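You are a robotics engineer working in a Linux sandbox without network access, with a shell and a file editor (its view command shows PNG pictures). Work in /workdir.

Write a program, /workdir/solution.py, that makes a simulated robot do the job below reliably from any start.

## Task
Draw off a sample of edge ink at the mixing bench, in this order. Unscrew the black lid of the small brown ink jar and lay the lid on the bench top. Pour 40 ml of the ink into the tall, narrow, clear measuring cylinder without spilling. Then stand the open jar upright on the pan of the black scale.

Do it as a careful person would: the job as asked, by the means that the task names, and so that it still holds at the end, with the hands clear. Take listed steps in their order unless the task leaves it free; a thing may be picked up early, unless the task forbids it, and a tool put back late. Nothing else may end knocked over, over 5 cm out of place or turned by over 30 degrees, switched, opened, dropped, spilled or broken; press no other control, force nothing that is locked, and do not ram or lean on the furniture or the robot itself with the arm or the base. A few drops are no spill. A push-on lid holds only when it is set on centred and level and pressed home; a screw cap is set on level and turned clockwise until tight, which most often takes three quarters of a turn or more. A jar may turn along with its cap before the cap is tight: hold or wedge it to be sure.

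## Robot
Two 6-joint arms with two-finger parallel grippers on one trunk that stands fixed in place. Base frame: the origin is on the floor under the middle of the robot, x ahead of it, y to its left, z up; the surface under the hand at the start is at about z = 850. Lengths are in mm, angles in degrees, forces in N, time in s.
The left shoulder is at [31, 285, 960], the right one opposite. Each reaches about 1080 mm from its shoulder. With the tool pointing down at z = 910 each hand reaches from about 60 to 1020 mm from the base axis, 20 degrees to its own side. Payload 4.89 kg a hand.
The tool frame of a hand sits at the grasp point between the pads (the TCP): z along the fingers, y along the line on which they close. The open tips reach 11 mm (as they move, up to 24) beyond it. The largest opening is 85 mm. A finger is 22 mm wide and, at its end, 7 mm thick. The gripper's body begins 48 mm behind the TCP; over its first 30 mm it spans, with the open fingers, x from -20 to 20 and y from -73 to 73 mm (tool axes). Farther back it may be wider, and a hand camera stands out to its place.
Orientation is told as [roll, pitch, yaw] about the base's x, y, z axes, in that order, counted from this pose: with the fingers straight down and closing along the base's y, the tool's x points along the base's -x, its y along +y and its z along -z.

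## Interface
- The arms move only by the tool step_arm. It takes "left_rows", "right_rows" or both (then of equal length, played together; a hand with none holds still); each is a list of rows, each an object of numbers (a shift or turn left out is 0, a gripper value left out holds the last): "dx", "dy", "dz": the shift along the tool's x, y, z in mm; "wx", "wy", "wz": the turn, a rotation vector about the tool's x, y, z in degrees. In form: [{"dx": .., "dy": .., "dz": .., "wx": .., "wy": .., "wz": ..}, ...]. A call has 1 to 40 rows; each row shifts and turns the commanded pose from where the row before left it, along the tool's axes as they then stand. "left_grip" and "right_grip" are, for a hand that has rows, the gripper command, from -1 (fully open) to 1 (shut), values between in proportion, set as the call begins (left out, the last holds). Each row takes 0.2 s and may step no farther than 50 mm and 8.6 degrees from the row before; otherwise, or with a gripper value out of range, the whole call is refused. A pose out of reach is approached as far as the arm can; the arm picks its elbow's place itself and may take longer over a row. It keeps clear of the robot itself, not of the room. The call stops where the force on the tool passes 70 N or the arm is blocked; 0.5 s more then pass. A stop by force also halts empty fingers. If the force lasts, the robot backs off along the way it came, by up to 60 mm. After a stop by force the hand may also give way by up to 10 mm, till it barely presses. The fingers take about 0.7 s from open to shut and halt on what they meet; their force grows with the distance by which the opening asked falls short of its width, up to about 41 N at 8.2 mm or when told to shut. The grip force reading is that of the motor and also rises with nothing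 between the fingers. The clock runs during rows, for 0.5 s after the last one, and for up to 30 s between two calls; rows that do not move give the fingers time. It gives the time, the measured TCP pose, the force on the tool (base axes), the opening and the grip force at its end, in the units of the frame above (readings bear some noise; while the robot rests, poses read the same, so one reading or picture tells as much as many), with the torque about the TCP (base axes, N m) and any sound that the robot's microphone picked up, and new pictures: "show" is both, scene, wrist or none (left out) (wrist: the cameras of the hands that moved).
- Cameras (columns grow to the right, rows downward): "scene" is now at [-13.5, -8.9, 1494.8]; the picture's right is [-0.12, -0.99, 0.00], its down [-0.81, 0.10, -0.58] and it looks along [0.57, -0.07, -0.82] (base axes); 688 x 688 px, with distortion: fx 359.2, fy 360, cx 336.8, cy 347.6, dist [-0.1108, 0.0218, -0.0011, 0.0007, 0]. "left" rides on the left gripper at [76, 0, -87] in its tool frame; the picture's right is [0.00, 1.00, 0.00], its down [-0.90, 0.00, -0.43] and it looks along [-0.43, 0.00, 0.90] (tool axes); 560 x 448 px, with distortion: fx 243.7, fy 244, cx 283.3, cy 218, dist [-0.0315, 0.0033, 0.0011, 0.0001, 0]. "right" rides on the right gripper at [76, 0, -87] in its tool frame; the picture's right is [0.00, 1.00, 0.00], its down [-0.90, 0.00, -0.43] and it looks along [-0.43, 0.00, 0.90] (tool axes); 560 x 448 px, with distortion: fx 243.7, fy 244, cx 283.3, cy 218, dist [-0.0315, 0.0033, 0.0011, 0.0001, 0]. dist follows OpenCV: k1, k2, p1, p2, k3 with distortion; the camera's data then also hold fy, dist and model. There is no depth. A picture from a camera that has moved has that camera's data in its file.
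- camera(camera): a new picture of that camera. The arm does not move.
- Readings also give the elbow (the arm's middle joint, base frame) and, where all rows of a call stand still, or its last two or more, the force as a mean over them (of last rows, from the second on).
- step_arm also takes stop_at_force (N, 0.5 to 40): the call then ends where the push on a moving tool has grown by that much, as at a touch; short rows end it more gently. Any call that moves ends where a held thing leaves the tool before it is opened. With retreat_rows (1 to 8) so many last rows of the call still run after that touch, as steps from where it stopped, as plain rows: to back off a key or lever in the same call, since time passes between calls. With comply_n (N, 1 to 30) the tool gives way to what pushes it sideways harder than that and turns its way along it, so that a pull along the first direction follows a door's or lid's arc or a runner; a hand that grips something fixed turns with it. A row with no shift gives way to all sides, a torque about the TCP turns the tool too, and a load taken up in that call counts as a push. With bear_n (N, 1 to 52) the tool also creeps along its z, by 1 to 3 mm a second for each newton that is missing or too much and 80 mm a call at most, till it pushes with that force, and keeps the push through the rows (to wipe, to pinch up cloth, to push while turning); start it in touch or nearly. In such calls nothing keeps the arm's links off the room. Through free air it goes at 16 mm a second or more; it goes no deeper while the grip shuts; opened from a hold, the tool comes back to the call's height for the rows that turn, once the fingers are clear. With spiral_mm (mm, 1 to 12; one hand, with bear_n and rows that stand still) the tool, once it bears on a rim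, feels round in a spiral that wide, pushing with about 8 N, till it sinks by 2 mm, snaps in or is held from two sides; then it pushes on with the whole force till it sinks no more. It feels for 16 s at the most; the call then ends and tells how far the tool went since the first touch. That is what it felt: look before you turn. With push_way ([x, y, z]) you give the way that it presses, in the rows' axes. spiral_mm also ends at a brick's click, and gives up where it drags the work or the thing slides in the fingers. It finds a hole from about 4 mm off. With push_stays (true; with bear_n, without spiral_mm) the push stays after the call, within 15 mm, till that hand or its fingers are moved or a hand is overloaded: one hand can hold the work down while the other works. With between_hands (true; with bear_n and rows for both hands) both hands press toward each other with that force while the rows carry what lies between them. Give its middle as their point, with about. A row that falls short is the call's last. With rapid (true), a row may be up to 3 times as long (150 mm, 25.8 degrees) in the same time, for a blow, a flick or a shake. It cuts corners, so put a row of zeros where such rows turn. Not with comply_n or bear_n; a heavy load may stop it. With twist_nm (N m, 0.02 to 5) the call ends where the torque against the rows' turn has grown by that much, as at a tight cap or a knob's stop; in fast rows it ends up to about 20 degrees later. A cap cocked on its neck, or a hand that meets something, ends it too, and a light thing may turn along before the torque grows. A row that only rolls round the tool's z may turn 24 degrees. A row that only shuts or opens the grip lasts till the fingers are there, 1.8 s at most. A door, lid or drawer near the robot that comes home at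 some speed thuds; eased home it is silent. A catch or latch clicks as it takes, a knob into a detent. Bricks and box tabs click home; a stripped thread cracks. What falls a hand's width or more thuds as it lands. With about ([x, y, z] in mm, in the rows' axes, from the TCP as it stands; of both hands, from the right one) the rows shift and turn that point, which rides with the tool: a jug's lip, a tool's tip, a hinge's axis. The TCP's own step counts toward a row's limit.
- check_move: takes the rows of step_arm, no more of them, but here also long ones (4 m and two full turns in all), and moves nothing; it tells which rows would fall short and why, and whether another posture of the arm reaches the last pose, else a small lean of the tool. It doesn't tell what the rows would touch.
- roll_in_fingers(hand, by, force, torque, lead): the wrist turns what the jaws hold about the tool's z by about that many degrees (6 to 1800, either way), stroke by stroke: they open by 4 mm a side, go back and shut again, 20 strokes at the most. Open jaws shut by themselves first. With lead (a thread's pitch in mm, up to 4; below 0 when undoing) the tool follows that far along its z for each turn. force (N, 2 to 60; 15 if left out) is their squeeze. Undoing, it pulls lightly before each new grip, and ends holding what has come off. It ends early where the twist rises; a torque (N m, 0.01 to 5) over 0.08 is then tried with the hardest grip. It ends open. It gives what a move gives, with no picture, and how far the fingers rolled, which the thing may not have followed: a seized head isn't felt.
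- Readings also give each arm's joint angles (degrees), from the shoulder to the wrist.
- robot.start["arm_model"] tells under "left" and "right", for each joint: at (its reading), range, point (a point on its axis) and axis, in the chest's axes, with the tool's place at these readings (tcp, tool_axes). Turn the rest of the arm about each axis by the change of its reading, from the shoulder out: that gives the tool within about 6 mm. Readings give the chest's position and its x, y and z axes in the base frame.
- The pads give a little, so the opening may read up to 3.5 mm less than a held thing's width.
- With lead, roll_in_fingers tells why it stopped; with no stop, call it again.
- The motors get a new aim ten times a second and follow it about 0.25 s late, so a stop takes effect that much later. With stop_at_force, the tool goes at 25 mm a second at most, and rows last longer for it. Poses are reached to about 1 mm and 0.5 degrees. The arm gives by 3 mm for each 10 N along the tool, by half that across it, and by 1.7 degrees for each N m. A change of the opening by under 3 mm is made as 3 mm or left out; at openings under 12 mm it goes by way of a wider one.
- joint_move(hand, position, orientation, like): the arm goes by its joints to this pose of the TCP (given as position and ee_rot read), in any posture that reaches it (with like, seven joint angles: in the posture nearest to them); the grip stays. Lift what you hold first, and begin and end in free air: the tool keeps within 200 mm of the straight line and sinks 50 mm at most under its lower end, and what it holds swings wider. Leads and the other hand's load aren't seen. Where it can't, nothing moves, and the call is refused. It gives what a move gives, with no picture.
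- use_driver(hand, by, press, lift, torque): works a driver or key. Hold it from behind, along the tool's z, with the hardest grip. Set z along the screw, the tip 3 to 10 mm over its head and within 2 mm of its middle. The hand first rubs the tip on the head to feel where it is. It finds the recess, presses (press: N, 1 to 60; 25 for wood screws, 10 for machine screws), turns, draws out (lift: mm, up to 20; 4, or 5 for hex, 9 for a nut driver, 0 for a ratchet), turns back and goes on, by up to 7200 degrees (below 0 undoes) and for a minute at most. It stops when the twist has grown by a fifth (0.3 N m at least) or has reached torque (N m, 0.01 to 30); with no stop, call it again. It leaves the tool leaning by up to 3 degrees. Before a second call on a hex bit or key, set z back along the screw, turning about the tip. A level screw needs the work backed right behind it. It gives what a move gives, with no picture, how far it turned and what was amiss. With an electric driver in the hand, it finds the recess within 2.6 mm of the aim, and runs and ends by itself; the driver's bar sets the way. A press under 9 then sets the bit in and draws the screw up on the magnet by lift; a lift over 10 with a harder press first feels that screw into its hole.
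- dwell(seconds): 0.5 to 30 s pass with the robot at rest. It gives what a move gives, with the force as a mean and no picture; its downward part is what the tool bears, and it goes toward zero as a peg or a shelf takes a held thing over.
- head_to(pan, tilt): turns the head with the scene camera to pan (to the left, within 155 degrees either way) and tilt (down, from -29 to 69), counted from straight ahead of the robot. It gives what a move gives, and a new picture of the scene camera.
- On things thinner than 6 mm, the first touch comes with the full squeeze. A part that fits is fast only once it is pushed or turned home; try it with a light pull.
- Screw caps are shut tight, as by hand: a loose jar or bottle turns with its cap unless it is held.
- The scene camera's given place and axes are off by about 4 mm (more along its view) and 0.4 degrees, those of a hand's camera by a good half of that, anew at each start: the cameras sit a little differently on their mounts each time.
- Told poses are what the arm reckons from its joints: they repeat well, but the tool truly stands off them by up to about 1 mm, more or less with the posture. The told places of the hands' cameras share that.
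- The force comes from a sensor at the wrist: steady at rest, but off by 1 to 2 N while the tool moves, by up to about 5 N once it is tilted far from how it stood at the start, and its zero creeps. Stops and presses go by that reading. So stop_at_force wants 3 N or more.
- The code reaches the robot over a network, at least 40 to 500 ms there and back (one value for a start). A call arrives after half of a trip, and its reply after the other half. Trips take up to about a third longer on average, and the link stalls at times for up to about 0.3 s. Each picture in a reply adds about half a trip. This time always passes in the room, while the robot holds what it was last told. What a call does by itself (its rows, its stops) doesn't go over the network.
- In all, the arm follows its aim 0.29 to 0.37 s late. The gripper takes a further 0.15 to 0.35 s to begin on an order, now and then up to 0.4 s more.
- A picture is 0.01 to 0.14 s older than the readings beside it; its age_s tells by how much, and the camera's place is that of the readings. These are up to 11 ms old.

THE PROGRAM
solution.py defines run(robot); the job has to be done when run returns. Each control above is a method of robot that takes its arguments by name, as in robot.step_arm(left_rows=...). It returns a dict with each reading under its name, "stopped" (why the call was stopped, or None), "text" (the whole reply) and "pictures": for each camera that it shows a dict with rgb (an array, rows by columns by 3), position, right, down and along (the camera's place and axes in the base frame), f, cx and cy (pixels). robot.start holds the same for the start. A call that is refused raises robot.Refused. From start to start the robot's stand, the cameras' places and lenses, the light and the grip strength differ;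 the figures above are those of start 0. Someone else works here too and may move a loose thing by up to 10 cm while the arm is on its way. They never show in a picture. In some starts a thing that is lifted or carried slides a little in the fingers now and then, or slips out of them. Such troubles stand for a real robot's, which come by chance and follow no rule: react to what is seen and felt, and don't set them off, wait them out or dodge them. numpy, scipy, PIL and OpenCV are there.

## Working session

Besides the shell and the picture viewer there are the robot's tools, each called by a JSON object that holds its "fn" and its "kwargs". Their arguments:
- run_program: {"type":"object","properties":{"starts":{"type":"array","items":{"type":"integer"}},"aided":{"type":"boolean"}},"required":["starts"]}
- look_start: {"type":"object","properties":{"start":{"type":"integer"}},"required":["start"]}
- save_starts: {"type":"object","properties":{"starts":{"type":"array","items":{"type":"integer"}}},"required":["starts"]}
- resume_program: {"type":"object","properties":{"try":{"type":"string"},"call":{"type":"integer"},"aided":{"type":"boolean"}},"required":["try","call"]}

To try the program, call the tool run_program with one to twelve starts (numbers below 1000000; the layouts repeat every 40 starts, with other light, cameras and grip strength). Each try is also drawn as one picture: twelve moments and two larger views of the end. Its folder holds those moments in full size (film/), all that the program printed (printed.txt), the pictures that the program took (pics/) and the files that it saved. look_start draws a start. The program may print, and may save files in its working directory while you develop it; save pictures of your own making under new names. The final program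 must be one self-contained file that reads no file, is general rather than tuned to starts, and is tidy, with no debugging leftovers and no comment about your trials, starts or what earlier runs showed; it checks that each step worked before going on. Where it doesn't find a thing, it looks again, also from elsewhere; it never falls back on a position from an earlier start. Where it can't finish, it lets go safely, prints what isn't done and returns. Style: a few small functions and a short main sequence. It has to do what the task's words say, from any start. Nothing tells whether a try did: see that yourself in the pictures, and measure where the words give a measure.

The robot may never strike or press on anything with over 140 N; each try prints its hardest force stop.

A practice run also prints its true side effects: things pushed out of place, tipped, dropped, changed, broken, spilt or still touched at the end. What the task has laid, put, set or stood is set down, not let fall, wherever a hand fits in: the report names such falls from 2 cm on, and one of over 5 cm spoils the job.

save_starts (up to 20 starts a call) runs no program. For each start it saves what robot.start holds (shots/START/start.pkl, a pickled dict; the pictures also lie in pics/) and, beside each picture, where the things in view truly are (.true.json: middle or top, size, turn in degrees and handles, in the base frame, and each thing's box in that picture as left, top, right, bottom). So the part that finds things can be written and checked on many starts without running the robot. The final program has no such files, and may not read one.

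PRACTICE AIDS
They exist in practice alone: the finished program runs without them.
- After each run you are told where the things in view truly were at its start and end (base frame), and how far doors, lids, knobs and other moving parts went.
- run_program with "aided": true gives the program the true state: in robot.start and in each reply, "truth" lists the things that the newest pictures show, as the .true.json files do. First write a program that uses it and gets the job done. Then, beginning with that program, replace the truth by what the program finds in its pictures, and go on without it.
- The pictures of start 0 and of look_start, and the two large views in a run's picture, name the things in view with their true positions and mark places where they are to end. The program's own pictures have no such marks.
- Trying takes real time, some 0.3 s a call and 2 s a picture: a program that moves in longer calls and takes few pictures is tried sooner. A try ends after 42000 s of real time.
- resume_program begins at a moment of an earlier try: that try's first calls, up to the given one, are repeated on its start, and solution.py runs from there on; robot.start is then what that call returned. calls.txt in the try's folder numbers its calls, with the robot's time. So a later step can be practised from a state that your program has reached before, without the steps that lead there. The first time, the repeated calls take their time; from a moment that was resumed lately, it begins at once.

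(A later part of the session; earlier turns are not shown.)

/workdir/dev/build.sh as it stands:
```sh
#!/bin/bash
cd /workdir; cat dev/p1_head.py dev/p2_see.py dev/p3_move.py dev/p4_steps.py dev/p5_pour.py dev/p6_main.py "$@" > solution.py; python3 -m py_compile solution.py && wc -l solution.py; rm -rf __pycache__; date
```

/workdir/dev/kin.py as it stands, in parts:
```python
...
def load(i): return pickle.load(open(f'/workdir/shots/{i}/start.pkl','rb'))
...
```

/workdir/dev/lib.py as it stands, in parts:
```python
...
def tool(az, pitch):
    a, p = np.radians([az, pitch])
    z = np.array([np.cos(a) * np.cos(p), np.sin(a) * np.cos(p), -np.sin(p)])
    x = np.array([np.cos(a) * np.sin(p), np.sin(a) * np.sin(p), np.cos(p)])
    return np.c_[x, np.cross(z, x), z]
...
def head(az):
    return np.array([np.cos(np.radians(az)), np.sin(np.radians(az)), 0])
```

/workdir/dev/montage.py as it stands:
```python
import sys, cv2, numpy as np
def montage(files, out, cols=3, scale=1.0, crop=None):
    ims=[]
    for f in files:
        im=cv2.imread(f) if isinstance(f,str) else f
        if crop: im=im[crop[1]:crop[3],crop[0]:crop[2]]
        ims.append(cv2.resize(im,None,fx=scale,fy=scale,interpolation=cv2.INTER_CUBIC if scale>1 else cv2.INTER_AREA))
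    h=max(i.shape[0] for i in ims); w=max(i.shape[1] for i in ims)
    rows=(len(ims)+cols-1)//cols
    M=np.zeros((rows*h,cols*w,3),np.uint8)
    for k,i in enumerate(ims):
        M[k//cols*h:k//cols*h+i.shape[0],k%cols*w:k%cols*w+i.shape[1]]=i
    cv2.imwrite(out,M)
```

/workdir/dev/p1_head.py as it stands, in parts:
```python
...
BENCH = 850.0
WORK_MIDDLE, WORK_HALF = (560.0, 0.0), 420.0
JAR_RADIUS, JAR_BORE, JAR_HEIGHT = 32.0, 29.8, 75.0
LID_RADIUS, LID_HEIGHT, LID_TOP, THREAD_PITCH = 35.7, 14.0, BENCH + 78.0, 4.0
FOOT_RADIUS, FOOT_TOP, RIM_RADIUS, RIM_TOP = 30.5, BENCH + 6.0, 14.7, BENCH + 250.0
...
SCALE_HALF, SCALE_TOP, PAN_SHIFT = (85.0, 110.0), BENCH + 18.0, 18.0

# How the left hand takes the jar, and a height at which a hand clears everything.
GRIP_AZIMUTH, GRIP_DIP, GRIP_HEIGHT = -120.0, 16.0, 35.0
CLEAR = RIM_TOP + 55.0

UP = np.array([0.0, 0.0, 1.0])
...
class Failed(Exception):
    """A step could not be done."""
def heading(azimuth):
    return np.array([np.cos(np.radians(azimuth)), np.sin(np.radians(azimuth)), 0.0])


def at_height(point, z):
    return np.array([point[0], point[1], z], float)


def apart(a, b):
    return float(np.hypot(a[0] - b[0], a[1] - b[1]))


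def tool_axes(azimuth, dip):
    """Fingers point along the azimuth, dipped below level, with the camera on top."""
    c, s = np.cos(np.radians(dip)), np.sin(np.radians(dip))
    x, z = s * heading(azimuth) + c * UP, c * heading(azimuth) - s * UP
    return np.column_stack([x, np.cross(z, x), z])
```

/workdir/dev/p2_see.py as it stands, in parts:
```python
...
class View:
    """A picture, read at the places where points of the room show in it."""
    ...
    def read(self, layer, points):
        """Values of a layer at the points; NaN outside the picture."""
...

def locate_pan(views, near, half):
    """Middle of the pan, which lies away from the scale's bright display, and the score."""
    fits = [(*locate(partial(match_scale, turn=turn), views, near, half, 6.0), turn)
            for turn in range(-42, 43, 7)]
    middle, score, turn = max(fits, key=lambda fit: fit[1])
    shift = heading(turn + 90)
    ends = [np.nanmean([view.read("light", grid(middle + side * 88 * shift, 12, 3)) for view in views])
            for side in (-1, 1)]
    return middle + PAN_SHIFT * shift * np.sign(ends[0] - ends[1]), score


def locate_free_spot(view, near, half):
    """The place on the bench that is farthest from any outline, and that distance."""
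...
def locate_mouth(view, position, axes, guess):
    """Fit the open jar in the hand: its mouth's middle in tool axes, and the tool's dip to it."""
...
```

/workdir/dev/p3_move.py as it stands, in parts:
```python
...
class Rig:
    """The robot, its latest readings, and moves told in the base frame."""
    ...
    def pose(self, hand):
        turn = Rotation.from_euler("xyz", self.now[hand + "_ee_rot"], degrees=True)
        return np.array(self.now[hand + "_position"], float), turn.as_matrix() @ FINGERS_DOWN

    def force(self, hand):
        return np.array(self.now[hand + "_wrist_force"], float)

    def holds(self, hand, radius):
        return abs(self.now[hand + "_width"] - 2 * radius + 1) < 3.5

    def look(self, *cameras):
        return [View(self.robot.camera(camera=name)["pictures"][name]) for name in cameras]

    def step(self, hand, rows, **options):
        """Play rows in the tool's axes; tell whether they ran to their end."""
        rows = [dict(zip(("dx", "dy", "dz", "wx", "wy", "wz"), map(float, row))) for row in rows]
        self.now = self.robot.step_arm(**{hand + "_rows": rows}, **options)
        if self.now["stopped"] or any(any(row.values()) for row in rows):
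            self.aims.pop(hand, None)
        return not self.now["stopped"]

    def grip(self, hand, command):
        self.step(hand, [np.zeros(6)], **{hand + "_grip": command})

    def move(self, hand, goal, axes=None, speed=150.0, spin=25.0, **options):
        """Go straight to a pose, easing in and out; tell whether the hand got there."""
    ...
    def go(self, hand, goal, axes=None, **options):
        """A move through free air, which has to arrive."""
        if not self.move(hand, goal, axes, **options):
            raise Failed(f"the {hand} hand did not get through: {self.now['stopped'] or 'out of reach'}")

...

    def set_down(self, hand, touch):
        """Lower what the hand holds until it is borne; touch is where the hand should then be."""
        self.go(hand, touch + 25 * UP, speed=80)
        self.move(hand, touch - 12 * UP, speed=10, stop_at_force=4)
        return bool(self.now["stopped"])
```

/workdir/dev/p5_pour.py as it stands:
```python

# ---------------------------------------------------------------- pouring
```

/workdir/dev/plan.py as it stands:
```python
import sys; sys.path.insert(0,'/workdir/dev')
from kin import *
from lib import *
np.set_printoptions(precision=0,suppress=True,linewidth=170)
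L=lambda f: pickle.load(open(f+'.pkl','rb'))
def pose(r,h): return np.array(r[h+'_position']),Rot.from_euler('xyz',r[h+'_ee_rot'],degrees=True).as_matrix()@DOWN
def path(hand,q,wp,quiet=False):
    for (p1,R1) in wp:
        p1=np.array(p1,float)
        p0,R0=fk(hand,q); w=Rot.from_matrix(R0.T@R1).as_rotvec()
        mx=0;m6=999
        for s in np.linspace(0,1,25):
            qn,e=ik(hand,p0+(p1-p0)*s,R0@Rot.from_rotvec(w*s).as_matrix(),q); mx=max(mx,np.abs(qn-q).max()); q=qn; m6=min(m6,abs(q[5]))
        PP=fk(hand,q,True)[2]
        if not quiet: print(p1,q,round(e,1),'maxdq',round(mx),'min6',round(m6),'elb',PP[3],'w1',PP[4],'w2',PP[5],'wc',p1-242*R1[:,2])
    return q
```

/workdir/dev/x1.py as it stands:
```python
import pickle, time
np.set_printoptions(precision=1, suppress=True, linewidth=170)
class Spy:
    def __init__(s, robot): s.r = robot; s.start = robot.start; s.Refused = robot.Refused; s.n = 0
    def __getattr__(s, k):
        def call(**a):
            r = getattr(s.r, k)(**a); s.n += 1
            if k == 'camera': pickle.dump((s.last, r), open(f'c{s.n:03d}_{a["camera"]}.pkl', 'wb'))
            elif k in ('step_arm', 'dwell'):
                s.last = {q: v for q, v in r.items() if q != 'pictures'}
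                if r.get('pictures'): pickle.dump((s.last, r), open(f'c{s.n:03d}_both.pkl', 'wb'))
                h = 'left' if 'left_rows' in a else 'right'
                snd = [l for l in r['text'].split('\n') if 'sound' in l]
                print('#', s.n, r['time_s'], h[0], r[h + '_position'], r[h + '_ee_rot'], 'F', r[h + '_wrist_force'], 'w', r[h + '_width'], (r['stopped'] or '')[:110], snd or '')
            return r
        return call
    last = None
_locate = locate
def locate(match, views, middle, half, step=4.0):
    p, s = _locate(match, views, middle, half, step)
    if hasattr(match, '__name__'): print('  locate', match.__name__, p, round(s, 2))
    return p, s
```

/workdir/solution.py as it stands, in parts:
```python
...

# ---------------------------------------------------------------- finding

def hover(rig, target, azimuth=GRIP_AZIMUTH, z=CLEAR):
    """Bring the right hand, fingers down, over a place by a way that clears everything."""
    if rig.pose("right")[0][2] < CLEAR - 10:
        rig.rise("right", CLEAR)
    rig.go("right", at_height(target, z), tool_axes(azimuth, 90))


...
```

```bash
cd /workdir && ls runs/006_start0 | head -60 | tr '\n' ' '; echo; ls runs/006_start0/pics | grep png | tr '\n' ' '; echo; cat dev/e5.py | head -70; cut -c1-200 runs/006_start0/printed.txt | tail -32
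```

```text
calls.txt film film.png l42.pkl l48.pkl l52.pkl l55.pkl l58.pkl l61.pkl l64.pkl l67.pkl l70.pkl pics printed.txt r42a.pkl r42b.pkl r48a.pkl r48b.pkl r52a.pkl r52b.pkl r55a.pkl r55b.pkl r58a.pkl r58b.pkl r61a.pkl r61b.pkl r64a.pkl r64b.pkl r67a.pkl r67b.pkl r70a.pkl r70b.pkl solution.py 
100_right.png 101_left.png 103_right.png 106_right.png 107_left.png 109_right.png 112_right.png 113_left.png 115_right.png 117_right.png 119_left.png 121_right.png 123_right.png 124_left.png 127_right.png 129_right.png 130_left.png 132_right.png 135_right.png 136_left.png 138_right.png 140_right.png 141_left.png 144_right.png 146_right.png 147_left.png 149_right.png 
def run(robot):
    b = Bot(robot)
    cyl = np.array([380, -20, 1100.])
    b.move('right', [340, -230, 1250], tool(180, 90), right_grip=0.9)
    for k, (az, d, z, dip) in enumerate([(35, 135, 1090, 25), (35, 135, 1030, 25), (35, 135, 990, 30)]):
        ps, Rs = side_pose(np.array([*cyl[:2], z]) - d * head(az), az, dip, 1)
        ps = ps + 0
        if k == 0: b.move('right', [ps[0] - 20, ps[1] - 60, 1100], Rs)
        b.move('right', ps, Rs)
        b.pic('right', f'g{k}')
141.3 left aim [ 407.65   26.65 1106.87] pos [406.9, 27.0, 1106.7] [0.2, 32.7, 60.3] F [-1.7, 0.8, -1.8] T [-0.12, -0.22, 0.11] w 62.7 39.9 q [18.6, -0.8, 0.0, 99.9, 91.8, 58.1, 76.7]
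[] 
149.6 left aim [ 407.98   27.23 1112.27] pos [407.5, 27.6, 1112.5] [0.0, 26.9, 59.7] F [-0.8, 0.3, -1.8] T [-0.05, -0.13, 0.02] w 62.7 40.2 q [20.9, -0.8, 0.0, 97.9, 92.4, 63.4, 79.5]
[] 
157.6 left aim [ 408.05   27.35 1115.9 ] pos [408.9, 26.8, 1115.8] [-0.2, 23.0, 59.9] F [-0.4, 0.5, -2.4] T [-0.12, -0.06, 0.01] w 62.7 39.9 q [22.7, -0.6, 0.0, 96.7, 93.1, 67.1, 82.1]
[] 
165.5 left aim [ 408.02   27.29 1118.63] pos [407.6, 28.1, 1118.4] [-0.1, 19.7, 60.0] F [-0.3, -0.2, -1.2] T [0.03, -0.09, -0.01] w 62.7 40.6 q [24.2, -0.6, 0.0, 95.8, 93.2, 70.4, 83.8]
[] 
173.2 left aim [ 407.91   27.11 1121.34] pos [408.6, 26.7, 1121.3] [0.1, 17.4, 60.1] F [0.4, 0.1, -2.4] T [-0.05, 0.07, -0.05] w 62.7 40.0 q [25.4, -0.2, 0.0, 94.6, 92.9, 72.7, 85.2]
[] 
181.1 left aim [ 407.74   26.8  1124.04] pos [407.4, 26.3, 1123.9] [0.1, 13.6, 60.1] F [-1.0, -0.2, -2.0] T [0.01, -0.15, 0.01] w 62.7 40.1 q [27.3, 0.1, 0.0, 93.5, 92.8, 76.4, 87.3]
[] 
188.8 left aim [ 407.49   26.38 1126.72] pos [407.0, 26.7, 1126.4] [0.1, 11.1, 60.1] F [-0.2, 0.4, -1.1] T [-0.05, -0.06, -0.01] w 62.7 40.2 q [28.4, 0.4, 0.0, 92.6, 92.6, 78.9, 88.5]
[] 
196.7 left aim [ 407.18   25.83 1129.37] pos [407.5, 26.0, 1129.4] [-0.1, 8.0, 60.0] F [-0.2, 0.0, -1.4] T [0.0, -0.07, -0.03] w 62.7 40.0 q [30.0, 0.8, 0.0, 91.6, 92.4, 82.0, 90.0]
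[] 
204.6 left aim [ 406.79   25.17 1131.99] pos [407.2, 25.2, 1131.8] [0.1, 4.9, 60.0] F [-0.2, 0.6, -1.4] T [-0.08, -0.06, 0.0] w 62.7 40.3 q [31.6, 1.4, 0.0, 90.4, 91.8, 85.1, 91.6]
[] [{'name': 'measuring cylinder', 'centre': [380.0, -20.0, 975.0], 'size': [66.0, 57.0, 250.0], 'yaw': 90.0, 'tilt': 0, 'foot_top_z': [850.0, 1100.0]}]
```

```bash
cd /workdir && python3 -c "
import sys; sys.path.insert(0,'dev')
from montage import *
import pickle
L=lambda n,c: pickle.load(open('runs/006_start0/'+n+'.pkl','rb'))['pictures'][c]['rgb'][...,::-1].copy()
montage([L('r67b','right'),L('r70a','right'),L('r70b','right'),L('l70','left')],'dev/m.png',2,1.0)"; sed -n 1,60p runs/006_start0/solution.py | tail -0; tail -32 runs/006_start0/solution.py
```

```text
    def pic(s, cam, name=None):
        s.r = {**s.r, **s.robot.camera(camera=cam)}
        c = s.r['pictures'][cam]
        if name:
            pickle.dump(s.r, open(name + '.pkl', 'wb'))
        return c
    def true(s, name):
        t = s.r['truth']; t = t['things'] if isinstance(t, dict) else t
        for x in t:
            if x['name'] == name: return np.array(x.get('centre', x.get('top')), float)
CAM_AT = np.array([76.0, 0, -87])
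CAM_AXES = np.array([[0, 1, 0], [-0.902, 0, -0.4315], [-0.4315, 0, 0.902]]).T
def side_pose(at, az, dip, s):
    a, p = np.radians([az, dip])
    along = np.array([np.cos(a) * np.cos(p), np.sin(a) * np.cos(p), -np.sin(p)])
    right = s * np.array([np.cos(a) * np.sin(p), np.sin(a) * np.sin(p), np.cos(p)])
    R = Rot.from_matrix(np.c_[right, np.cross(along, right), along] @ CAM_AXES.T).as_matrix()
    return at - R @ CAM_AT, R
def head(az):
    return np.array([np.cos(np.radians(az)), np.sin(np.radians(az)), 0])
def run(robot):
    b = Bot(robot)
    b.r = robot.dwell(seconds=0.5)
    cyl = np.array([380, -20, 1100.])
    lip = np.array([47.93, 0.62, 20.24])
    for tilt in (42, 48, 52, 55, 58, 61, 64, 67, 70):
        R1 = tool(-120, 15 + tilt)
        b.move('left', cyl + [0, 0, 16] - 3 * head(-120) - R1 @ lip, R1, step=8, turn=1)
        b.pic('right', f'r{tilt}a'); b.pic('left', f'l{tilt}')
        b.r = robot.dwell(seconds=3)
        b.pic('right', f'r{tilt}b')
        print([l for l in b.r['text'].split('\n') if 'sound' in l], [t for t in b.r['truth'] if 'cyl' in t['name']] if tilt == 70 else '')
```

View /workdir/dev/m.png

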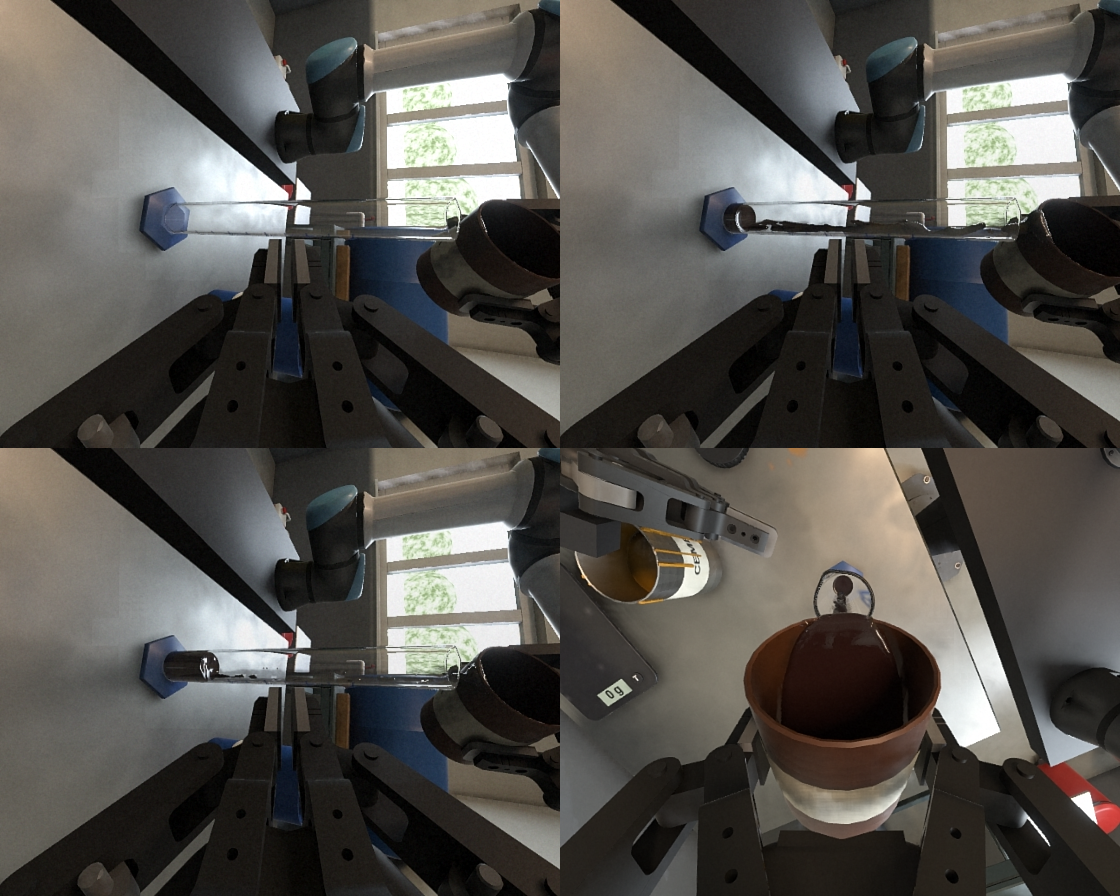

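```bash
cd /workdir
python3 - <<'E'
import sys; sys.path.insert(0,'dev')
from plan import *
for lay,(dx,dy) in enumerate([(0,0),(-50,50),(-50,0)]):
  if lay==2: continue
  print('layout',lay)
  jar=np.array([320+dx,180+dy,885.]); cyl=np.array([380+dx,-20+dy,1100.]); pan=np.array([790+dx,-168+dy,903.])
  q=np.array(load(lay)['left_joint angles'])
  q=path('left',q,[(jar+(48,83,135),tool(-120,16)),(jar,tool(-120,16))],quiet=True)
  d=pan[:2]-(60,420); az=np.degrees(np.arctan2(d[1],d[0])+np.arcsin(366/np.linalg.norm(d)))-88; print('az',az)
  q=path('left',q,[(jar,tool(-120,16)),(jar+(0,0,275),tool(-120,16)),(cyl+(45,78,60),tool(-120,16)),(cyl+(28,47,30),tool(-120,86)),(cyl+(45,78,60),tool(-120,16)),
    (pan-110*head(az)+(0,0,150),tool(az,16)),(pan+(0,0,60),tool(az,16)),(pan,tool(az,16)),(pan-70*tool(az,16)[:,2],tool(az,16)),(pan-70*tool(az,16)[:,2]+(0,0,100),tool(az,16))])
E
```

```text
layout 0
az -103.86771333084792
[320. 180. 885.] [-15.  14.   0. 133.  79.  47.  15.] 0.0 maxdq 0 min6 47 elb [ 160.  439. 1373.] w1 [ 367.  495. 1044.] w2 [ 400.  372. 1044.] wc [436. 381. 952.]
[ 320.  180. 1160.] [-15. -10.   0. 108.  31.  47.  15.] 0.0 maxdq 2 min6 47 elb [  -7.  395. 1379.] w1 [ 367.  495. 1319.] w2 [ 400.  372. 1319.] wc [ 436.  381. 1227.]
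[ 425.   58. 1160.] [ 3.  7.  0. 94. 43. 31. 29.] 0.0 maxdq 1 min6 31 elb [ 110.  410. 1382.] w1 [ 495.  389. 1311.] w2 [ 488.  262. 1311.] wc [ 541.  259. 1227.]
[ 408.   27. 1130.] [32.  1.  0. 91. 92. 86. 92.] 0.0 maxdq 5 min6 31 elb [  65.  409. 1385.] w1 [ 398.  202. 1371.] w2 [ 332.   94. 1371.] wc [ 416.   42. 1371.]
[ 425.   58. 1160.] [ 3.  7.  0. 94. 43. 31. 29.] 0.0 maxdq 5 min6 31 elb [ 110.  410. 1382.] w1 [ 495.  389. 1311.] w2 [ 488.  262. 1311.] wc [ 541.  259. 1227.]
[ 816.  -61. 1053.] [ 8. 57.  0. 39. 78. 17. 71.] 0.0 maxdq 4 min6 17 elb [ 411.  361. 1192.] w1 [ 797.  304. 1151.] w2 [ 778.  179. 1151.] wc [ 872.  165. 1120.]
[ 790. -168.  963.] [ 16.  65.   0.  44. 115.  16.  97.] 0.0 maxdq 2 min6 16 elb [ 427.  309. 1142.] w1 [ 785.  207. 1018.] w2 [ 750.   85. 1018.] wc [ 846.   58. 1030.]
[ 790. -168.  903.] [ 16.  69.   0.  45. 120.  16.  97.] 0.0 maxdq 0 min6 16 elb [ 439.  305. 1114.] w1 [785. 207. 958.] w2 [750.  85. 958.] wc [846.  58. 970.]
[ 806. -103.  922.] [ 11.  64.   0.  48. 103.  16.  81.] 0.0 maxdq 1 min6 16 elb [ 432.  339. 1148.] w1 [ 790.  267. 1004.] w2 [ 765.  143. 1004.] wc [862. 123. 989.]
[ 806. -103. 1022.] [11. 58.  0. 43. 93. 16. 81.] 0.0 maxdq 0 min6 16 elb [ 413.  342. 1183.] w1 [ 790.  267. 1104.] w2 [ 765.  143. 1104.] wc [ 862.  123. 1089.]
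layout 1
az -101.38286097918723
[270. 230. 885.] [-26.   8.   0. 140.  78.  58.  10.] 0.0 maxdq 0 min6 58 elb [ 117.  441. 1381.] w1 [ 301.  531. 1046.] w2 [ 357.  417. 1046.] wc [386. 431. 952.]
[ 270.  230. 1160.] [-26. -17.   0. 114.  26.  58.  10.] 0.0 maxdq 3 min6 58 elb [ -48.  359. 1366.] w1 [ 301.  531. 1321.] w2 [ 357.  417. 1321.] wc [ 386.  431. 1227.]
[ 375.  108. 1160.] [ -3.  -1.   0. 101.  38.  36.  23.] 0.0 maxdq 1 min6 36 elb [  53.  413. 1385.] w1 [ 438.  434. 1315.] w2 [ 445.  307. 1315.] wc [ 491.  309. 1227.]
[ 358.   77. 1130.] [ 30.  -9.   0. 100.  91.  86.  90.] 0.0 maxdq 4 min6 36 elb [   2.  445. 1380.] w1 [ 342.  251. 1371.] w2 [ 280.  141. 1371.] wc [ 366.   92. 1371.]
[ 375.  108. 1160.] [ -3.  -1.   0. 101.  38.  36.  23.] 0.0 maxdq 4 min6 36 elb [  53.  413. 1385.] w1 [ 438.  434. 1315.] w2 [ 445.  307. 1315.] wc [ 491.  309. 1227.]
[ 762.  -10. 1053.] [ 5. 44.  0. 63. 86. 17. 68.] 0.0 maxdq 3 min6 17 elb [ 352.  387. 1267.] w1 [ 726.  353. 1155.] w2 [ 714.  226. 1155.] wc [ 808.  218. 1120.]
[ 740. -118.  963.] [ 13.  53.   0.  67. 127.  16.  97.] 0.0 maxdq 2 min6 16 elb [ 389.  335. 1215.] w1 [ 719.  257. 1018.] w2 [ 689.  133. 1018.] wc [ 786.  110. 1030.]
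[ 740. -118.  903.] [ 13.  58.   0.  68. 132.  16.  97.] 0.0 maxdq 0 min6 16 elb [ 409.  330. 1186.] w1 [719. 257. 958.] w2 [689. 133. 958.] wc [786. 110. 970.]
[753. -52. 922.] [  8.  53.   0.  70. 112.  16.  79.] 0.0 maxdq 1 min6 16 elb [ 393.  364. 1218.] w1 [ 720.  316. 1007.] w2 [ 702.  190. 1007.] wc [799. 176. 989.]
[ 753.  -52. 1022.] [  8.  46.   0.  66. 102.  16.  79.] 0.0 maxdq 0 min6 16 elb [ 361.  369. 1255.] w1 [ 720.  316. 1107.] w2 [ 702.  190. 1107.] wc [ 799.  176. 1089.]
```

```bash
cd /workdir && python3 - <<'E'
import re
s=open('dev/p1_head.py').read()
s=s.replace('''# How the left hand takes the jar, and a height at which a hand clears everything.
GRIP_AZIMUTH, GRIP_DIP, GRIP_HEIGHT = -120.0, 16.0, 35.0
CLEAR = RIM_TOP + 55.0
''','''# The arms: where the left one stands, how it takes the jar, a height at which a hand
# clears everything, and places from which the right camera surveys the bench.
LEFT_BASE, RIGHT_BASE = (60.0, 420.0), (60.0, -420.0)
GRIP_AZIMUTH, GRIP_DIP, GRIP_HEIGHT = -120.0, 16.0, 35.0
CLEAR = RIM_TOP + 55.0
LOOKOUTS = ((380.0, -110.0, 1260.0), (330.0, -300.0, 1200.0))
''')
open('dev/p1_head.py','w').write(s)
s=open('dev/p2_see.py').read()
s=s.replace('''def locate_pan(views, near, half):''','''locate_lid = partial(locate, match_lid)
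locate_open_jar = partial(locate, partial(match_lid, radius=JAR_RADIUS - 1))
locate_cylinder = partial(locate, match_cylinder)


def locate_pan(views, near, half):''')
open('dev/p2_see.py','w').write(s)
s=open('dev/p3_move.py').read()
s=s[:s.index('def hover')]+'''def hover(rig, target, azimuth=-90.0, z=CLEAR):
    """Bring the right hand, fingers down, over a place by a way that clears everything."""
    if rig.pose("right")[0][2] < CLEAR - 10:
        rig.rise("right", CLEAR)
    rig.go("right", at_height(target, z), tool_axes(azimuth, 90))


def watch(rig, target):
    """Bring the right hand beside a place, so that its camera looks at it."""
    hover(rig, target + 110 * heading(-90))


def find(rig, name, locator, near, views, half=130.0):
    """Locate a thing; if it doesn't show, look from elsewhere and over more of the bench."""
    place, score = locator(views, near, half)
    for lookout in LOOKOUTS:
        if score > 0.4:
            break
        hover(rig, lookout, 180.0, lookout[2])
        fits = [locator([view], near, max(half, 250.0)) for view in rig.look("right", "scene")]
        place, score = max(fits, key=lambda fit: fit[1])
    if score <= 0.4:
        raise Failed(f"the {name} was not found")
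    return place
'''
open('dev/p3_move.py','w').write(s)
E
cat > dev/p4_steps.py <<'E'


# ---------------------------------------------------------------- jar and lid

def take_jar(rig, jar, locator):
    """Grip the jar's body with the left hand while the right camera watches from above."""
    axes = tool_axes(GRIP_AZIMUTH, GRIP_DIP)
    for _ in range(5):
        grasp = at_height(jar, BENCH + GRIP_HEIGHT)
        rig.go("left", at_height(grasp - 100 * axes[:, 2], BENCH + 170), axes)
        watch(rig, jar)
        for stand_off in (100, 55, 0):
            aimed, jar = jar, find(rig, "jar", locator, jar, rig.look("right"))
            grasp = at_height(jar, BENCH + GRIP_HEIGHT)
            guard = {} if stand_off == 100 else {"speed": 25, "stop_at_force": 6}
            if apart(aimed, jar) > 12 or not rig.move("left", grasp - stand_off * axes[:, 2], axes, **guard):
                break
        else:
            rig.grip("left", 1)
            if rig.holds("left", JAR_RADIUS):
                across = axes[:, 1]
                return jar + across * (across @ (rig.pose("left")[0] - jar))
        back_off(rig)
    raise Failed("the jar could not be gripped")


def back_off(rig):
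    """Open the left hand and take it up and away from the jar."""
    rig.grip("left", -1)
    rig.rise("left", max(BENCH + 170, rig.pose("left")[0][2]), speed=80)


def make_room(rig, jar, cylinder):
    """Shift the held jar to where the right hand fits in between left arm and cylinder."""
    place = jar
    for _ in range(20):
        for thing, least, most in ((RIGHT_BASE, 0, 720), (LEFT_BASE, 325, 900), (cylinder, 150, 900)):
            way = at_height(place, 0) - at_height(thing, 0)
            place = place + way * (np.clip(apart(place, thing), least, most) / apart(place, thing) - 1)
    if apart(place, jar) < 12:
        return jar
    position = rig.pose("left")[0]
    rig.rise("left", position[2] + 12, speed=30)
    rig.set_down("left", position + place - jar, 12)
    return place


def unscrew(rig, lid):
    """Undo the lid stroke by stroke, until a light pull meets no resistance."""
    stroke = 80.0
    start_axes = tool_axes(GRIP_AZIMUTH - stroke / 2, 90)
    rig.go("right", lid + 200 * UP + 50 * heading(-90), start_axes)
    rig.go("right", lid + 40 * UP)
    lid = lid + 3 * UP
    for _ in range(14):
        if not rig.move("right", lid, start_axes, speed=25, stop_at_force=10):
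            raise Failed("the fingers could not be set round the lid")
        slack = rig.force("right")
        rig.grip("right", 1)
        if not rig.holds("right", LID_RADIUS):
            raise Failed("the lid could not be gripped")
        rise = THREAD_PITCH * stroke / 360
        rig.step("right", [np.array([0, 0, -rise, 0, 0, -stroke]) / 8] * 8)
        lid = lid + rise * UP + 0.2 * at_height(rig.force("right") - slack, 0)
        rig.step("right", [(0, 0, -1, 0, 0, 0)] * 3)
        if (slack - rig.force("right"))[2] < 2 and rig.move("right", lid + 20 * UP, speed=10, stop_at_force=5):
            return
        rig.grip("right", -1)
        rig.step("right", [(0, 0, 0, 0, 0, stroke / 4)] * 4)
    raise Failed("the lid did not come off")


def lay_lid(rig, spot):
    """Lay the held lid on the bench and check that it lies there."""
    rig.go("right", at_height(rig.pose("right")[0] + 40 * heading(-90), CLEAR), speed=50)
    hover(rig, spot, -140.0)
    rig.set_down("right", at_height(spot, BENCH + LID_HEIGHT + 3))
    rig.grip("right", -1)
    rig.rise("right", CLEAR)
    find(rig, "laid lid", locate_lid, at_height(spot, BENCH + LID_HEIGHT), rig.look("right"), 30.0)
E
python3 - <<'E'
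s=open('/workdir/dev/p3_move.py').read()
a=s.index('    def set_down'); b=s.index('# ---------------------------------------------------------------- finding')
s=s[:a]+'''    def set_down(self, hand, touch, above=25.0):
        """Lower what the hand holds until it is borne; touch is where the hand should then be."""
        self.go(hand, touch + above * UP, speed=80)
        if self.move(hand, touch - 12 * UP, speed=10, stop_at_force=4):
            raise Failed(f"nothing bore what the {hand} hand was setting down")


'''+s[b:]
open('/workdir/dev/p3_move.py','w').write(s)
s=open('/workdir/dev/x1.py').read()
s=s[:s.index('_locate = locate')]+'''_find = find
def find(rig, name, locator, near, views, half=130.0):
    def loc(*a):
        p, s = locator(*a); print('  locate', name, p, round(s, 2)); return p, s
    return _find(rig, name, loc, near, views, half)
'''
open('/workdir/dev/x1.py','w').write(s)
E
cat > dev/x2.py <<'E'
def run(robot):
    rig = Rig(Spy(robot))
    try: body(rig, robot)
    except Failed as e:
        print('FAILED', e); rig.look('left', 'right', 'scene')
def body(rig, robot):
    views = [View(p) for p in robot.start["pictures"].values()]
    jar = find(rig, "jar", locate_lid, at_height(WORK_MIDDLE, LID_TOP), views, WORK_HALF)
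    cyl = find(rig, "cylinder", locate_cylinder, at_height(WORK_MIDDLE, FOOT_TOP), views, WORK_HALF)
    pan = find(rig, "scale", locate_pan, at_height(cyl + (400, -150, 0), SCALE_TOP), views, 200)
    spot, room = locate_free_spot(View(robot.start['pictures']['scene']), cyl + (20, -240, 0), 70)
    jar = take_jar(rig, jar, locate_lid)
    watch(rig, cyl)
    cyl = find(rig, "cylinder", locate_cylinder, cyl, rig.look('right'))
    jar = make_room(rig, jar, cyl)
    unscrew(rig, jar)
    lay_lid(rig, spot)
    jar = at_height(jar, BENCH + JAR_HEIGHT)
    for _ in range(3):
        p, A = rig.pose('left')
        held, s = locate_mouth(rig.look('left')[0], p, A, np.r_[A.T @ (jar - p), GRIP_DIP])
        print('held', held, s)
        if rig.move('left', at_height(p, CLEAR), speed=40): break
        back_off(rig)
        jar = take_jar(rig, jar, locate_open_jar)
    watch(rig, cyl + (0, -40, 0))
    cyl = find(rig, "cylinder", locate_cylinder, cyl, rig.look('right'))
    rig.go('left', at_height(cyl - 90 * heading(-120), CLEAR), speed=60)
    cyl = find(rig, "cylinder", locate_cylinder, cyl, rig.look('right'))
    p, A = rig.pose('left')
    held, s = locate_mouth(rig.look('left')[0], p, A, held); print('held', held, s)
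    hover(rig, LOOKOUTS[1], 180, LOOKOUTS[1][2])
    pan = find(rig, "scale", locate_pan, pan, rig.look('scene'))
    d = pan[:2] - LEFT_BASE; az = np.degrees(np.arctan2(d[1], d[0]) + np.arcsin(366 / np.linalg.norm(d))) - 88
    rig.go('left', at_height(pan + (-60, 130, 0), 1100), tool_axes(az, GRIP_DIP), speed=80)
    v = rig.look('left', 'scene')
    print('left', locate_pan(v[:1], pan, 130), 'scene', locate_pan(v[1:], pan, 130))
    rig.go('left', at_height(pan, 990), speed=80)
    v = rig.look('left', 'scene')
    print('left', locate_pan(v[:1], pan, 130), 'scene', locate_pan(v[1:], pan, 130))
    p, A = rig.pose('left')
    held, s = locate_mouth(v[0], p, A, held); print('held', held, s)
    A = tool_axes(az, max(held[3], 15))
    touch = pan + JAR_HEIGHT * UP - A @ held[:3]
    rig.go('left', touch + 40 * UP, A, speed=80)
    rig.set_down('left', touch)
    back_off(rig)
    rig.go('left', at_height(pan + (-50, 150, 0), 1020))
    v = rig.look('left', 'scene')
    print('jar', [locate_open_jar([w], pan + JAR_HEIGHT * UP, 60) for w in v])
E
dev/build.sh dev/x1.py dev/x2.py
```

```text
416 solution.py
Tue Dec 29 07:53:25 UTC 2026Traceback (most recent call last):
  File "<stdin>", line 23, in <module>
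ValueError: substring not found
Traceback (most recent call last):
  File "<stdin>", line 2, in <module>
ValueError: substring not found
```

{"fn": "run_program", "kwargs": {"starts": [1,2,3,4,5,6,7,8,9,10,11,12]}}

```text
start 1: the program crashed; ended at 0 s after 0 calls; force stops 0; side effects: none; picture: runs/011_start1/film.png
truly, at the start (base frame, mm): edge ink jar middle [270.0, 230.0, 887.0], turned -90.0 degrees; measuring cylinder middle [330.0, 30.0, 975.0], turned 90.0 degrees; mixing scale pan top [740.0, -118.0, 868.0], turned 180.0 degrees; cement can middle [500.0, -100.0, 915.0], turned -90.0 degrees; edge ink jar lid middle [270.0, 230.0, 921.0], turned -90.0 degrees
truly, at the end (base frame, mm): edge ink jar middle [270.0, 230.0, 887.0], turned -90.0 degrees; measuring cylinder middle [330.0, 30.0, 975.0], turned 90.0 degrees; mixing scale pan top [740.0, -118.0, 868.0], turned 180.0 degrees; cement can middle [500.0, -100.0, 915.0], turned -90.0 degrees; edge ink jar lid middle [270.0, 230.0, 921.0], turned -90.0 degrees
Traceback (most recent call last):
  File "solution.py", line 369, in run
    try: body(rig, robot)
         ~~~~^^^^^^^^^^^^
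  File "solution.py", line 374, in body
    jar = find(rig, "jar", locate_lid, at_height(WORK_MIDDLE, LID_TOP), views, WORK_HALF)
          ^^^^
NameError: name 'find' is not defined

start 2: the program crashed; ended at 0 s after 0 calls; force stops 0; side effects: none; picture: runs/011_start2/film.png
truly, at the start (base frame, mm): edge ink jar middle [270.0, 180.0, 887.0], turned -90.0 degrees; measuring cylinder middle [330.0, -20.0, 975.0], turned 90.0 degrees; mixing scale pan top [740.0, -168.0, 868.0], turned 180.0 degrees; edge ink jar lid middle [270.0, 180.0, 921.0], turned -90.0 degrees; cement can middle [500.0, -150.0, 915.0], turned -90.0 degrees; latex beaker middle [450.0, 80.0, 915.0], turned -90.0 degrees
truly, at the end (base frame, mm): edge ink jar middle [270.0, 180.0, 887.0], turned -90.0 degrees; measuring cylinder middle [330.0, -20.0, 975.0], turned 90.0 degrees; mixing scale pan top [740.0, -168.0, 868.0], turned 180.0 degrees; edge ink jar lid middle [270.0, 180.0, 921.0], turned -90.0 degrees; cement can middle [500.0, -150.0, 915.0], turned -90.0 degrees; latex beaker middle [450.0, 80.0, 915.0], turned -90.0 degrees
Traceback (most recent call last):
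  File "solution.py", line 369, in run
    try: body(rig, robot)
         ~~~~^^^^^^^^^^^^
  File "solution.py", line 374, in body
    jar = find(rig, "jar", locate_lid, at_height(WORK_MIDDLE, LID_TOP), views, WORK_HALF)
          ^^^^
NameError: name 'find' is not defined

start 3: the program crashed; ended at 0 s after 0 calls; force stops 0; side effects: none; picture: runs/011_start3/film.png
truly, at the start (base frame, mm): edge ink jar middle [320.0, 180.0, 887.0], turned -90.0 degrees; measuring cylinder middle [380.0, -20.0, 975.0], turned 90.0 degrees; mixing scale pan top [790.0, -168.0, 868.0], turned 180.0 degrees; edge ink jar lid middle [320.0, 180.0, 921.0], turned -90.0 degrees; cement can middle [550.0, -150.0, 915.0], turned -90.0 degrees
truly, at the end (base frame, mm): edge ink jar middle [320.0, 180.0, 887.0], turned -90.0 degrees; measuring cylinder middle [380.0, -20.0, 975.0], turned 90.0 degrees; mixing scale pan top [790.0, -168.0, 868.0], turned 180.0 degrees; edge ink jar lid middle [320.0, 180.0, 921.0], turned -90.0 degrees; cement can middle [550.0, -150.0, 915.0], turned -90.0 degrees
Traceback (most recent call last):
  File "solution.py", line 369, in run
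    try: body(rig, robot)
         ~~~~^^^^^^^^^^^^
  File "solution.py", line 374, in body
    jar = find(rig, "jar", locate_lid, at_height(WORK_MIDDLE, LID_TOP), views, WORK_HALF)
          ^^^^
NameError: name 'find' is not defined

start 4: the program crashed; ended at 0 s after 0 calls; force stops 0; side effects: none; picture: runs/011_start4/film.png
truly, at the start (base frame, mm): edge ink jar middle [270.0, 230.0, 887.0], turned -90.0 degrees; measuring cylinder middle [330.0, 30.0, 975.0], turned 90.0 degrees; mixing scale pan top [740.0, -118.0, 868.0], turned 180.0 degrees; edge ink jar lid middle [270.0, 230.0, 921.0], turned -90.0 degrees; cement can middle [500.0, -100.0, 915.0], turned -90.0 degrees; latex beaker middle [450.0, 130.0, 915.0], turned -90.0 degrees
truly, at the end (base frame, mm): edge ink jar middle [270.0, 230.0, 887.0], turned -90.0 degrees; measuring cylinder middle [330.0, 30.0, 975.0], turned 90.0 degrees; mixing scale pan top [740.0, -118.0, 868.0], turned 180.0 degrees; edge ink jar lid middle [270.0, 230.0, 921.0], turned -90.0 degrees; cement can middle [500.0, -100.0, 915.0], turned -90.0 degrees; latex beaker middle [450.0, 130.0, 915.0], turned -90.0 degrees
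Traceback (most recent call last):
  File "solution.py", line 369, in run
    try: body(rig, robot)
         ~~~~^^^^^^^^^^^^
  File "solution.py", line 374, in body
    jar = find(rig, "jar", locate_lid, at_height(WORK_MIDDLE, LID_TOP), views, WORK_HALF)
          ^^^^
NameError: name 'find' is not defined

start 5: the program crashed; ended at 0 s after 0 calls; force stops 0; side effects: none; picture: runs/011_start5/film.png
truly, at the start (base frame, mm): edge ink jar middle [270.0, 180.0, 887.0], turned -90.0 degrees; measuring cylinder middle [330.0, -20.0, 975.0], turned 90.0 degrees; mixing scale pan top [740.0, -168.0, 868.0], turned 180.0 degrees; edge ink jar lid middle [270.0, 180.0, 921.0], turned -90.0 degrees; cement can middle [500.0, -150.0, 915.0], turned -90.0 degrees; latex beaker middle [450.0, 80.0, 915.0], turned -90.0 degrees
truly, at the end (base frame, mm): edge ink jar middle [270.0, 180.0, 887.0], turned -90.0 degrees; measuring cylinder middle [330.0, -20.0, 975.0], turned 90.0 degrees; mixing scale pan top [740.0, -168.0, 868.0], turned 180.0 degrees; edge ink jar lid middle [270.0, 180.0, 921.0], turned -90.0 degrees; cement can middle [500.0, -150.0, 915.0], turned -90.0 degrees; latex beaker middle [450.0, 80.0, 915.0], turned -90.0 degrees
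Traceback (most recent call last):
  File "solution.py", line 369, in run
    try: body(rig, robot)
         ~~~~^^^^^^^^^^^^
  File "solution.py", line 374, in body
    jar = find(rig, "jar", locate_lid, at_height(WORK_MIDDLE, LID_TOP), views, WORK_HALF)
          ^^^^
NameError: name 'find' is not defined

start 6: the program crashed; ended at 0 s after 0 calls; force stops 0; side effects: none; picture: runs/011_start6/film.png
truly, at the start (base frame, mm): edge ink jar middle [320.0, 180.0, 887.0], turned -90.0 degrees; measuring cylinder middle [380.0, -20.0, 975.0], turned 90.0 degrees; mixing scale pan top [790.0, -168.0, 868.0], turned 180.0 degrees; edge ink jar lid middle [320.0, 180.0, 921.0], turned -90.0 degrees; cement can middle [550.0, -150.0, 915.0], turned -90.0 degrees
truly, at the end (base frame, mm): edge ink jar middle [320.0, 180.0, 887.0], turned -90.0 degrees; measuring cylinder middle [380.0, -20.0, 975.0], turned 90.0 degrees; mixing scale pan top [790.0, -168.0, 868.0], turned 180.0 degrees; edge ink jar lid middle [320.0, 180.0, 921.0], turned -90.0 degrees; cement can middle [550.0, -150.0, 915.0], turned -90.0 degrees
Traceback (most recent call last):
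  File "solution.py", line 369, in run
    try: body(rig, robot)
         ~~~~^^^^^^^^^^^^
  File "solution.py", line 374, in body
    jar = find(rig, "jar", locate_lid, at_height(WORK_MIDDLE, LID_TOP), views, WORK_HALF)
          ^^^^
NameError: name 'find' is not defined

start 7: the program crashed; ended at 0 s after 0 calls; force stops 0; side effects: none; picture: runs/011_start7/film.png
truly, at the start (base frame, mm): edge ink jar middle [270.0, 230.0, 887.0], turned -90.0 degrees; measuring cylinder middle [330.0, 30.0, 975.0], turned 90.0 degrees; mixing scale pan top [740.0, -118.0, 868.0], turned 180.0 degrees; edge ink jar lid middle [270.0, 230.0, 921.0], turned -90.0 degrees
truly, at the end (base frame, mm): edge ink jar middle [270.0, 230.0, 887.0], turned -90.0 degrees; measuring cylinder middle [330.0, 30.0, 975.0], turned 90.0 degrees; mixing scale pan top [740.0, -118.0, 868.0], turned 180.0 degrees; edge ink jar lid middle [270.0, 230.0, 921.0], turned -90.0 degrees
Traceback (most recent call last):
  File "solution.py", line 369, in run
    try: body(rig, robot)
         ~~~~^^^^^^^^^^^^
  File "solution.py", line 374, in body
    jar = find(rig, "jar", locate_lid, at_height(WORK_MIDDLE, LID_TOP), views, WORK_HALF)
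          ^^^^
NameError: name 'find' is not defined

start 8: the program crashed; ended at 0 s after 0 calls; force stops 0; side effects: none; picture: runs/011_start8/film.png
truly, at the start (base frame, mm): edge ink jar middle [270.0, 180.0, 887.0], turned -90.0 degrees; measuring cylinder middle [330.0, -20.0, 975.0], turned 90.0 degrees; mixing scale pan top [740.0, -168.0, 868.0], turned 180.0 degrees; edge ink jar lid middle [270.0, 180.0, 921.0], turned -90.0 degrees; cement can middle [500.0, -150.0, 915.0], turned -90.0 degrees; latex beaker middle [450.0, 80.0, 915.0], turned -90.0 degrees
truly, at the end (base frame, mm): edge ink jar middle [270.0, 180.0, 887.0], turned -90.0 degrees; measuring cylinder middle [330.0, -20.0, 975.0], turned 90.0 degrees; mixing scale pan top [740.0, -168.0, 868.0], turned 180.0 degrees; edge ink jar lid middle [270.0, 180.0, 921.0], turned -90.0 degrees; cement can middle [500.0, -150.0, 915.0], turned -90.0 degrees; latex beaker middle [450.0, 80.0, 915.0], turned -90.0 degrees
Traceback (most recent call last):
  File "solution.py", line 369, in run
    try: body(rig, robot)
         ~~~~^^^^^^^^^^^^
  File "solution.py", line 374, in body
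    jar = find(rig, "jar", locate_lid, at_height(WORK_MIDDLE, LID_TOP), views, WORK_HALF)
          ^^^^
NameError: name 'find' is not defined

start 9: the program crashed; ended at 0 s after 0 calls; force stops 0; side effects: none; picture: runs/011_start9/film.png
truly, at the start (base frame, mm): edge ink jar middle [320.0, 180.0, 887.0], turned -90.0 degrees; measuring cylinder middle [380.0, -20.0, 975.0], turned 90.0 degrees; mixing scale pan top [790.0, -168.0, 868.0], turned -180.0 degrees; edge ink jar lid middle [320.0, 180.0, 921.0], turned -90.0 degrees; latex beaker middle [500.0, 80.0, 915.0], turned -90.0 degrees
truly, at the end (base frame, mm): edge ink jar middle [320.0, 180.0, 887.0], turned -90.0 degrees; measuring cylinder middle [380.0, -20.0, 975.0], turned 90.0 degrees; mixing scale pan top [790.0, -168.0, 868.0], turned -180.0 degrees; edge ink jar lid middle [320.0, 180.0, 921.0], turned -90.0 degrees; latex beaker middle [500.0, 80.0, 915.0], turned -90.0 degrees
Traceback (most recent call last):
  File "solution.py", line 369, in run
    try: body(rig, robot)
         ~~~~^^^^^^^^^^^^
  File "solution.py", line 374, in body
    jar = find(rig, "jar", locate_lid, at_height(WORK_MIDDLE, LID_TOP), views, WORK_HALF)
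          ^^^^
NameError: name 'find' is not defined

start 10: the program crashed; ended at 0 s after 0 calls; force stops 0; side effects: none; picture: runs/011_start10/film.png
truly, at the start (base frame, mm): edge ink jar middle [270.0, 230.0, 887.0], turned -90.0 degrees; measuring cylinder middle [330.0, 30.0, 975.0], turned 90.0 degrees; mixing scale pan top [740.0, -118.0, 868.0], turned 180.0 degrees; edge ink jar lid middle [270.0, 230.0, 921.0], turned -90.0 degrees; cement can middle [500.0, -100.0, 915.0], turned -90.0 degrees; latex beaker middle [450.0, 130.0, 915.0], turned -90.0 degrees
truly, at the end (base frame, mm): edge ink jar middle [270.0, 230.0, 887.0], turned -90.0 degrees; measuring cylinder middle [330.0, 30.0, 975.0], turned 90.0 degrees; mixing scale pan top [740.0, -118.0, 868.0], turned 180.0 degrees; edge ink jar lid middle [270.0, 230.0, 921.0], turned -90.0 degrees; cement can middle [500.0, -100.0, 915.0], turned -90.0 degrees; latex beaker middle [450.0, 130.0, 915.0], turned -90.0 degrees
Traceback (most recent call last):
  File "solution.py", line 369, in run
    try: body(rig, robot)
         ~~~~^^^^^^^^^^^^
  File "solution.py", line 374, in body
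    jar = find(rig, "jar", locate_lid, at_height(WORK_MIDDLE, LID_TOP), views, WORK_HALF)
          ^^^^
NameError: name 'find' is not defined

start 11: the program crashed; ended at 0 s after 0 calls; force stops 0; side effects: none; picture: runs/011_start11/film.png
truly, at the start (base frame, mm): edge ink jar middle [270.0, 180.0, 887.0], turned -90.0 degrees; measuring cylinder middle [330.0, -20.0, 975.0], turned 90.0 degrees; mixing scale pan top [740.0, -168.0, 868.0], turned -180.0 degrees; edge ink jar lid middle [270.0, 180.0, 921.0], turned -90.0 degrees; latex beaker middle [450.0, 80.0, 915.0], turned -90.0 degrees; cement can middle [500.0, -150.0, 915.0], turned -90.0 degrees
truly, at the end (base frame, mm): edge ink jar middle [270.0, 180.0, 887.0], turned -90.0 degrees; measuring cylinder middle [330.0, -20.0, 975.0], turned 90.0 degrees; mixing scale pan top [740.0, -168.0, 868.0], turned -180.0 degrees; edge ink jar lid middle [270.0, 180.0, 921.0], turned -90.0 degrees; latex beaker middle [450.0, 80.0, 915.0], turned -90.0 degrees; cement can middle [500.0, -150.0, 915.0], turned -90.0 degrees
Traceback (most recent call last):
  File "solution.py", line 369, in run
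    try: body(rig, robot)
         ~~~~^^^^^^^^^^^^
  File "solution.py", line 374, in body
    jar = find(rig, "jar", locate_lid, at_height(WORK_MIDDLE, LID_TOP), views, WORK_HALF)
          ^^^^
NameError: name 'find' is not defined

start 12: the program crashed; ended at 0 s after 0 calls; force stops 0; side effects: none; picture: runs/011_start12/film.png
truly, at the start (base frame, mm): edge ink jar middle [320.0, 180.0, 887.0], turned -90.0 degrees; measuring cylinder middle [380.0, -20.0, 975.0], turned 90.0 degrees; mixing scale pan top [790.0, -168.0, 868.0], turned 180.0 degrees; edge ink jar lid middle [320.0, 180.0, 921.0], turned -90.0 degrees; cement can middle [550.0, -150.0, 915.0], turned -90.0 degrees
truly, at the end (base frame, mm): edge ink jar middle [320.0, 180.0, 887.0], turned -90.0 degrees; measuring cylinder middle [380.0, -20.0, 975.0], turned 90.0 degrees; mixing scale pan top [790.0, -168.0, 868.0], turned 180.0 degrees; edge ink jar lid middle [320.0, 180.0, 921.0], turned -90.0 degrees; cement can middle [550.0, -150.0, 915.0], turned -90.0 degrees
Traceback (most recent call last):
  File "solution.py", line 369, in run
    try: body(rig, robot)
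         ~~~~^^^^^^^^^^^^
  File "solution.py", line 374, in body
    jar = find(rig, "jar", locate_lid, at_height(WORK_MIDDLE, LID_TOP), views, WORK_HALF)
          ^^^^
NameError: name 'find' is not defined
```

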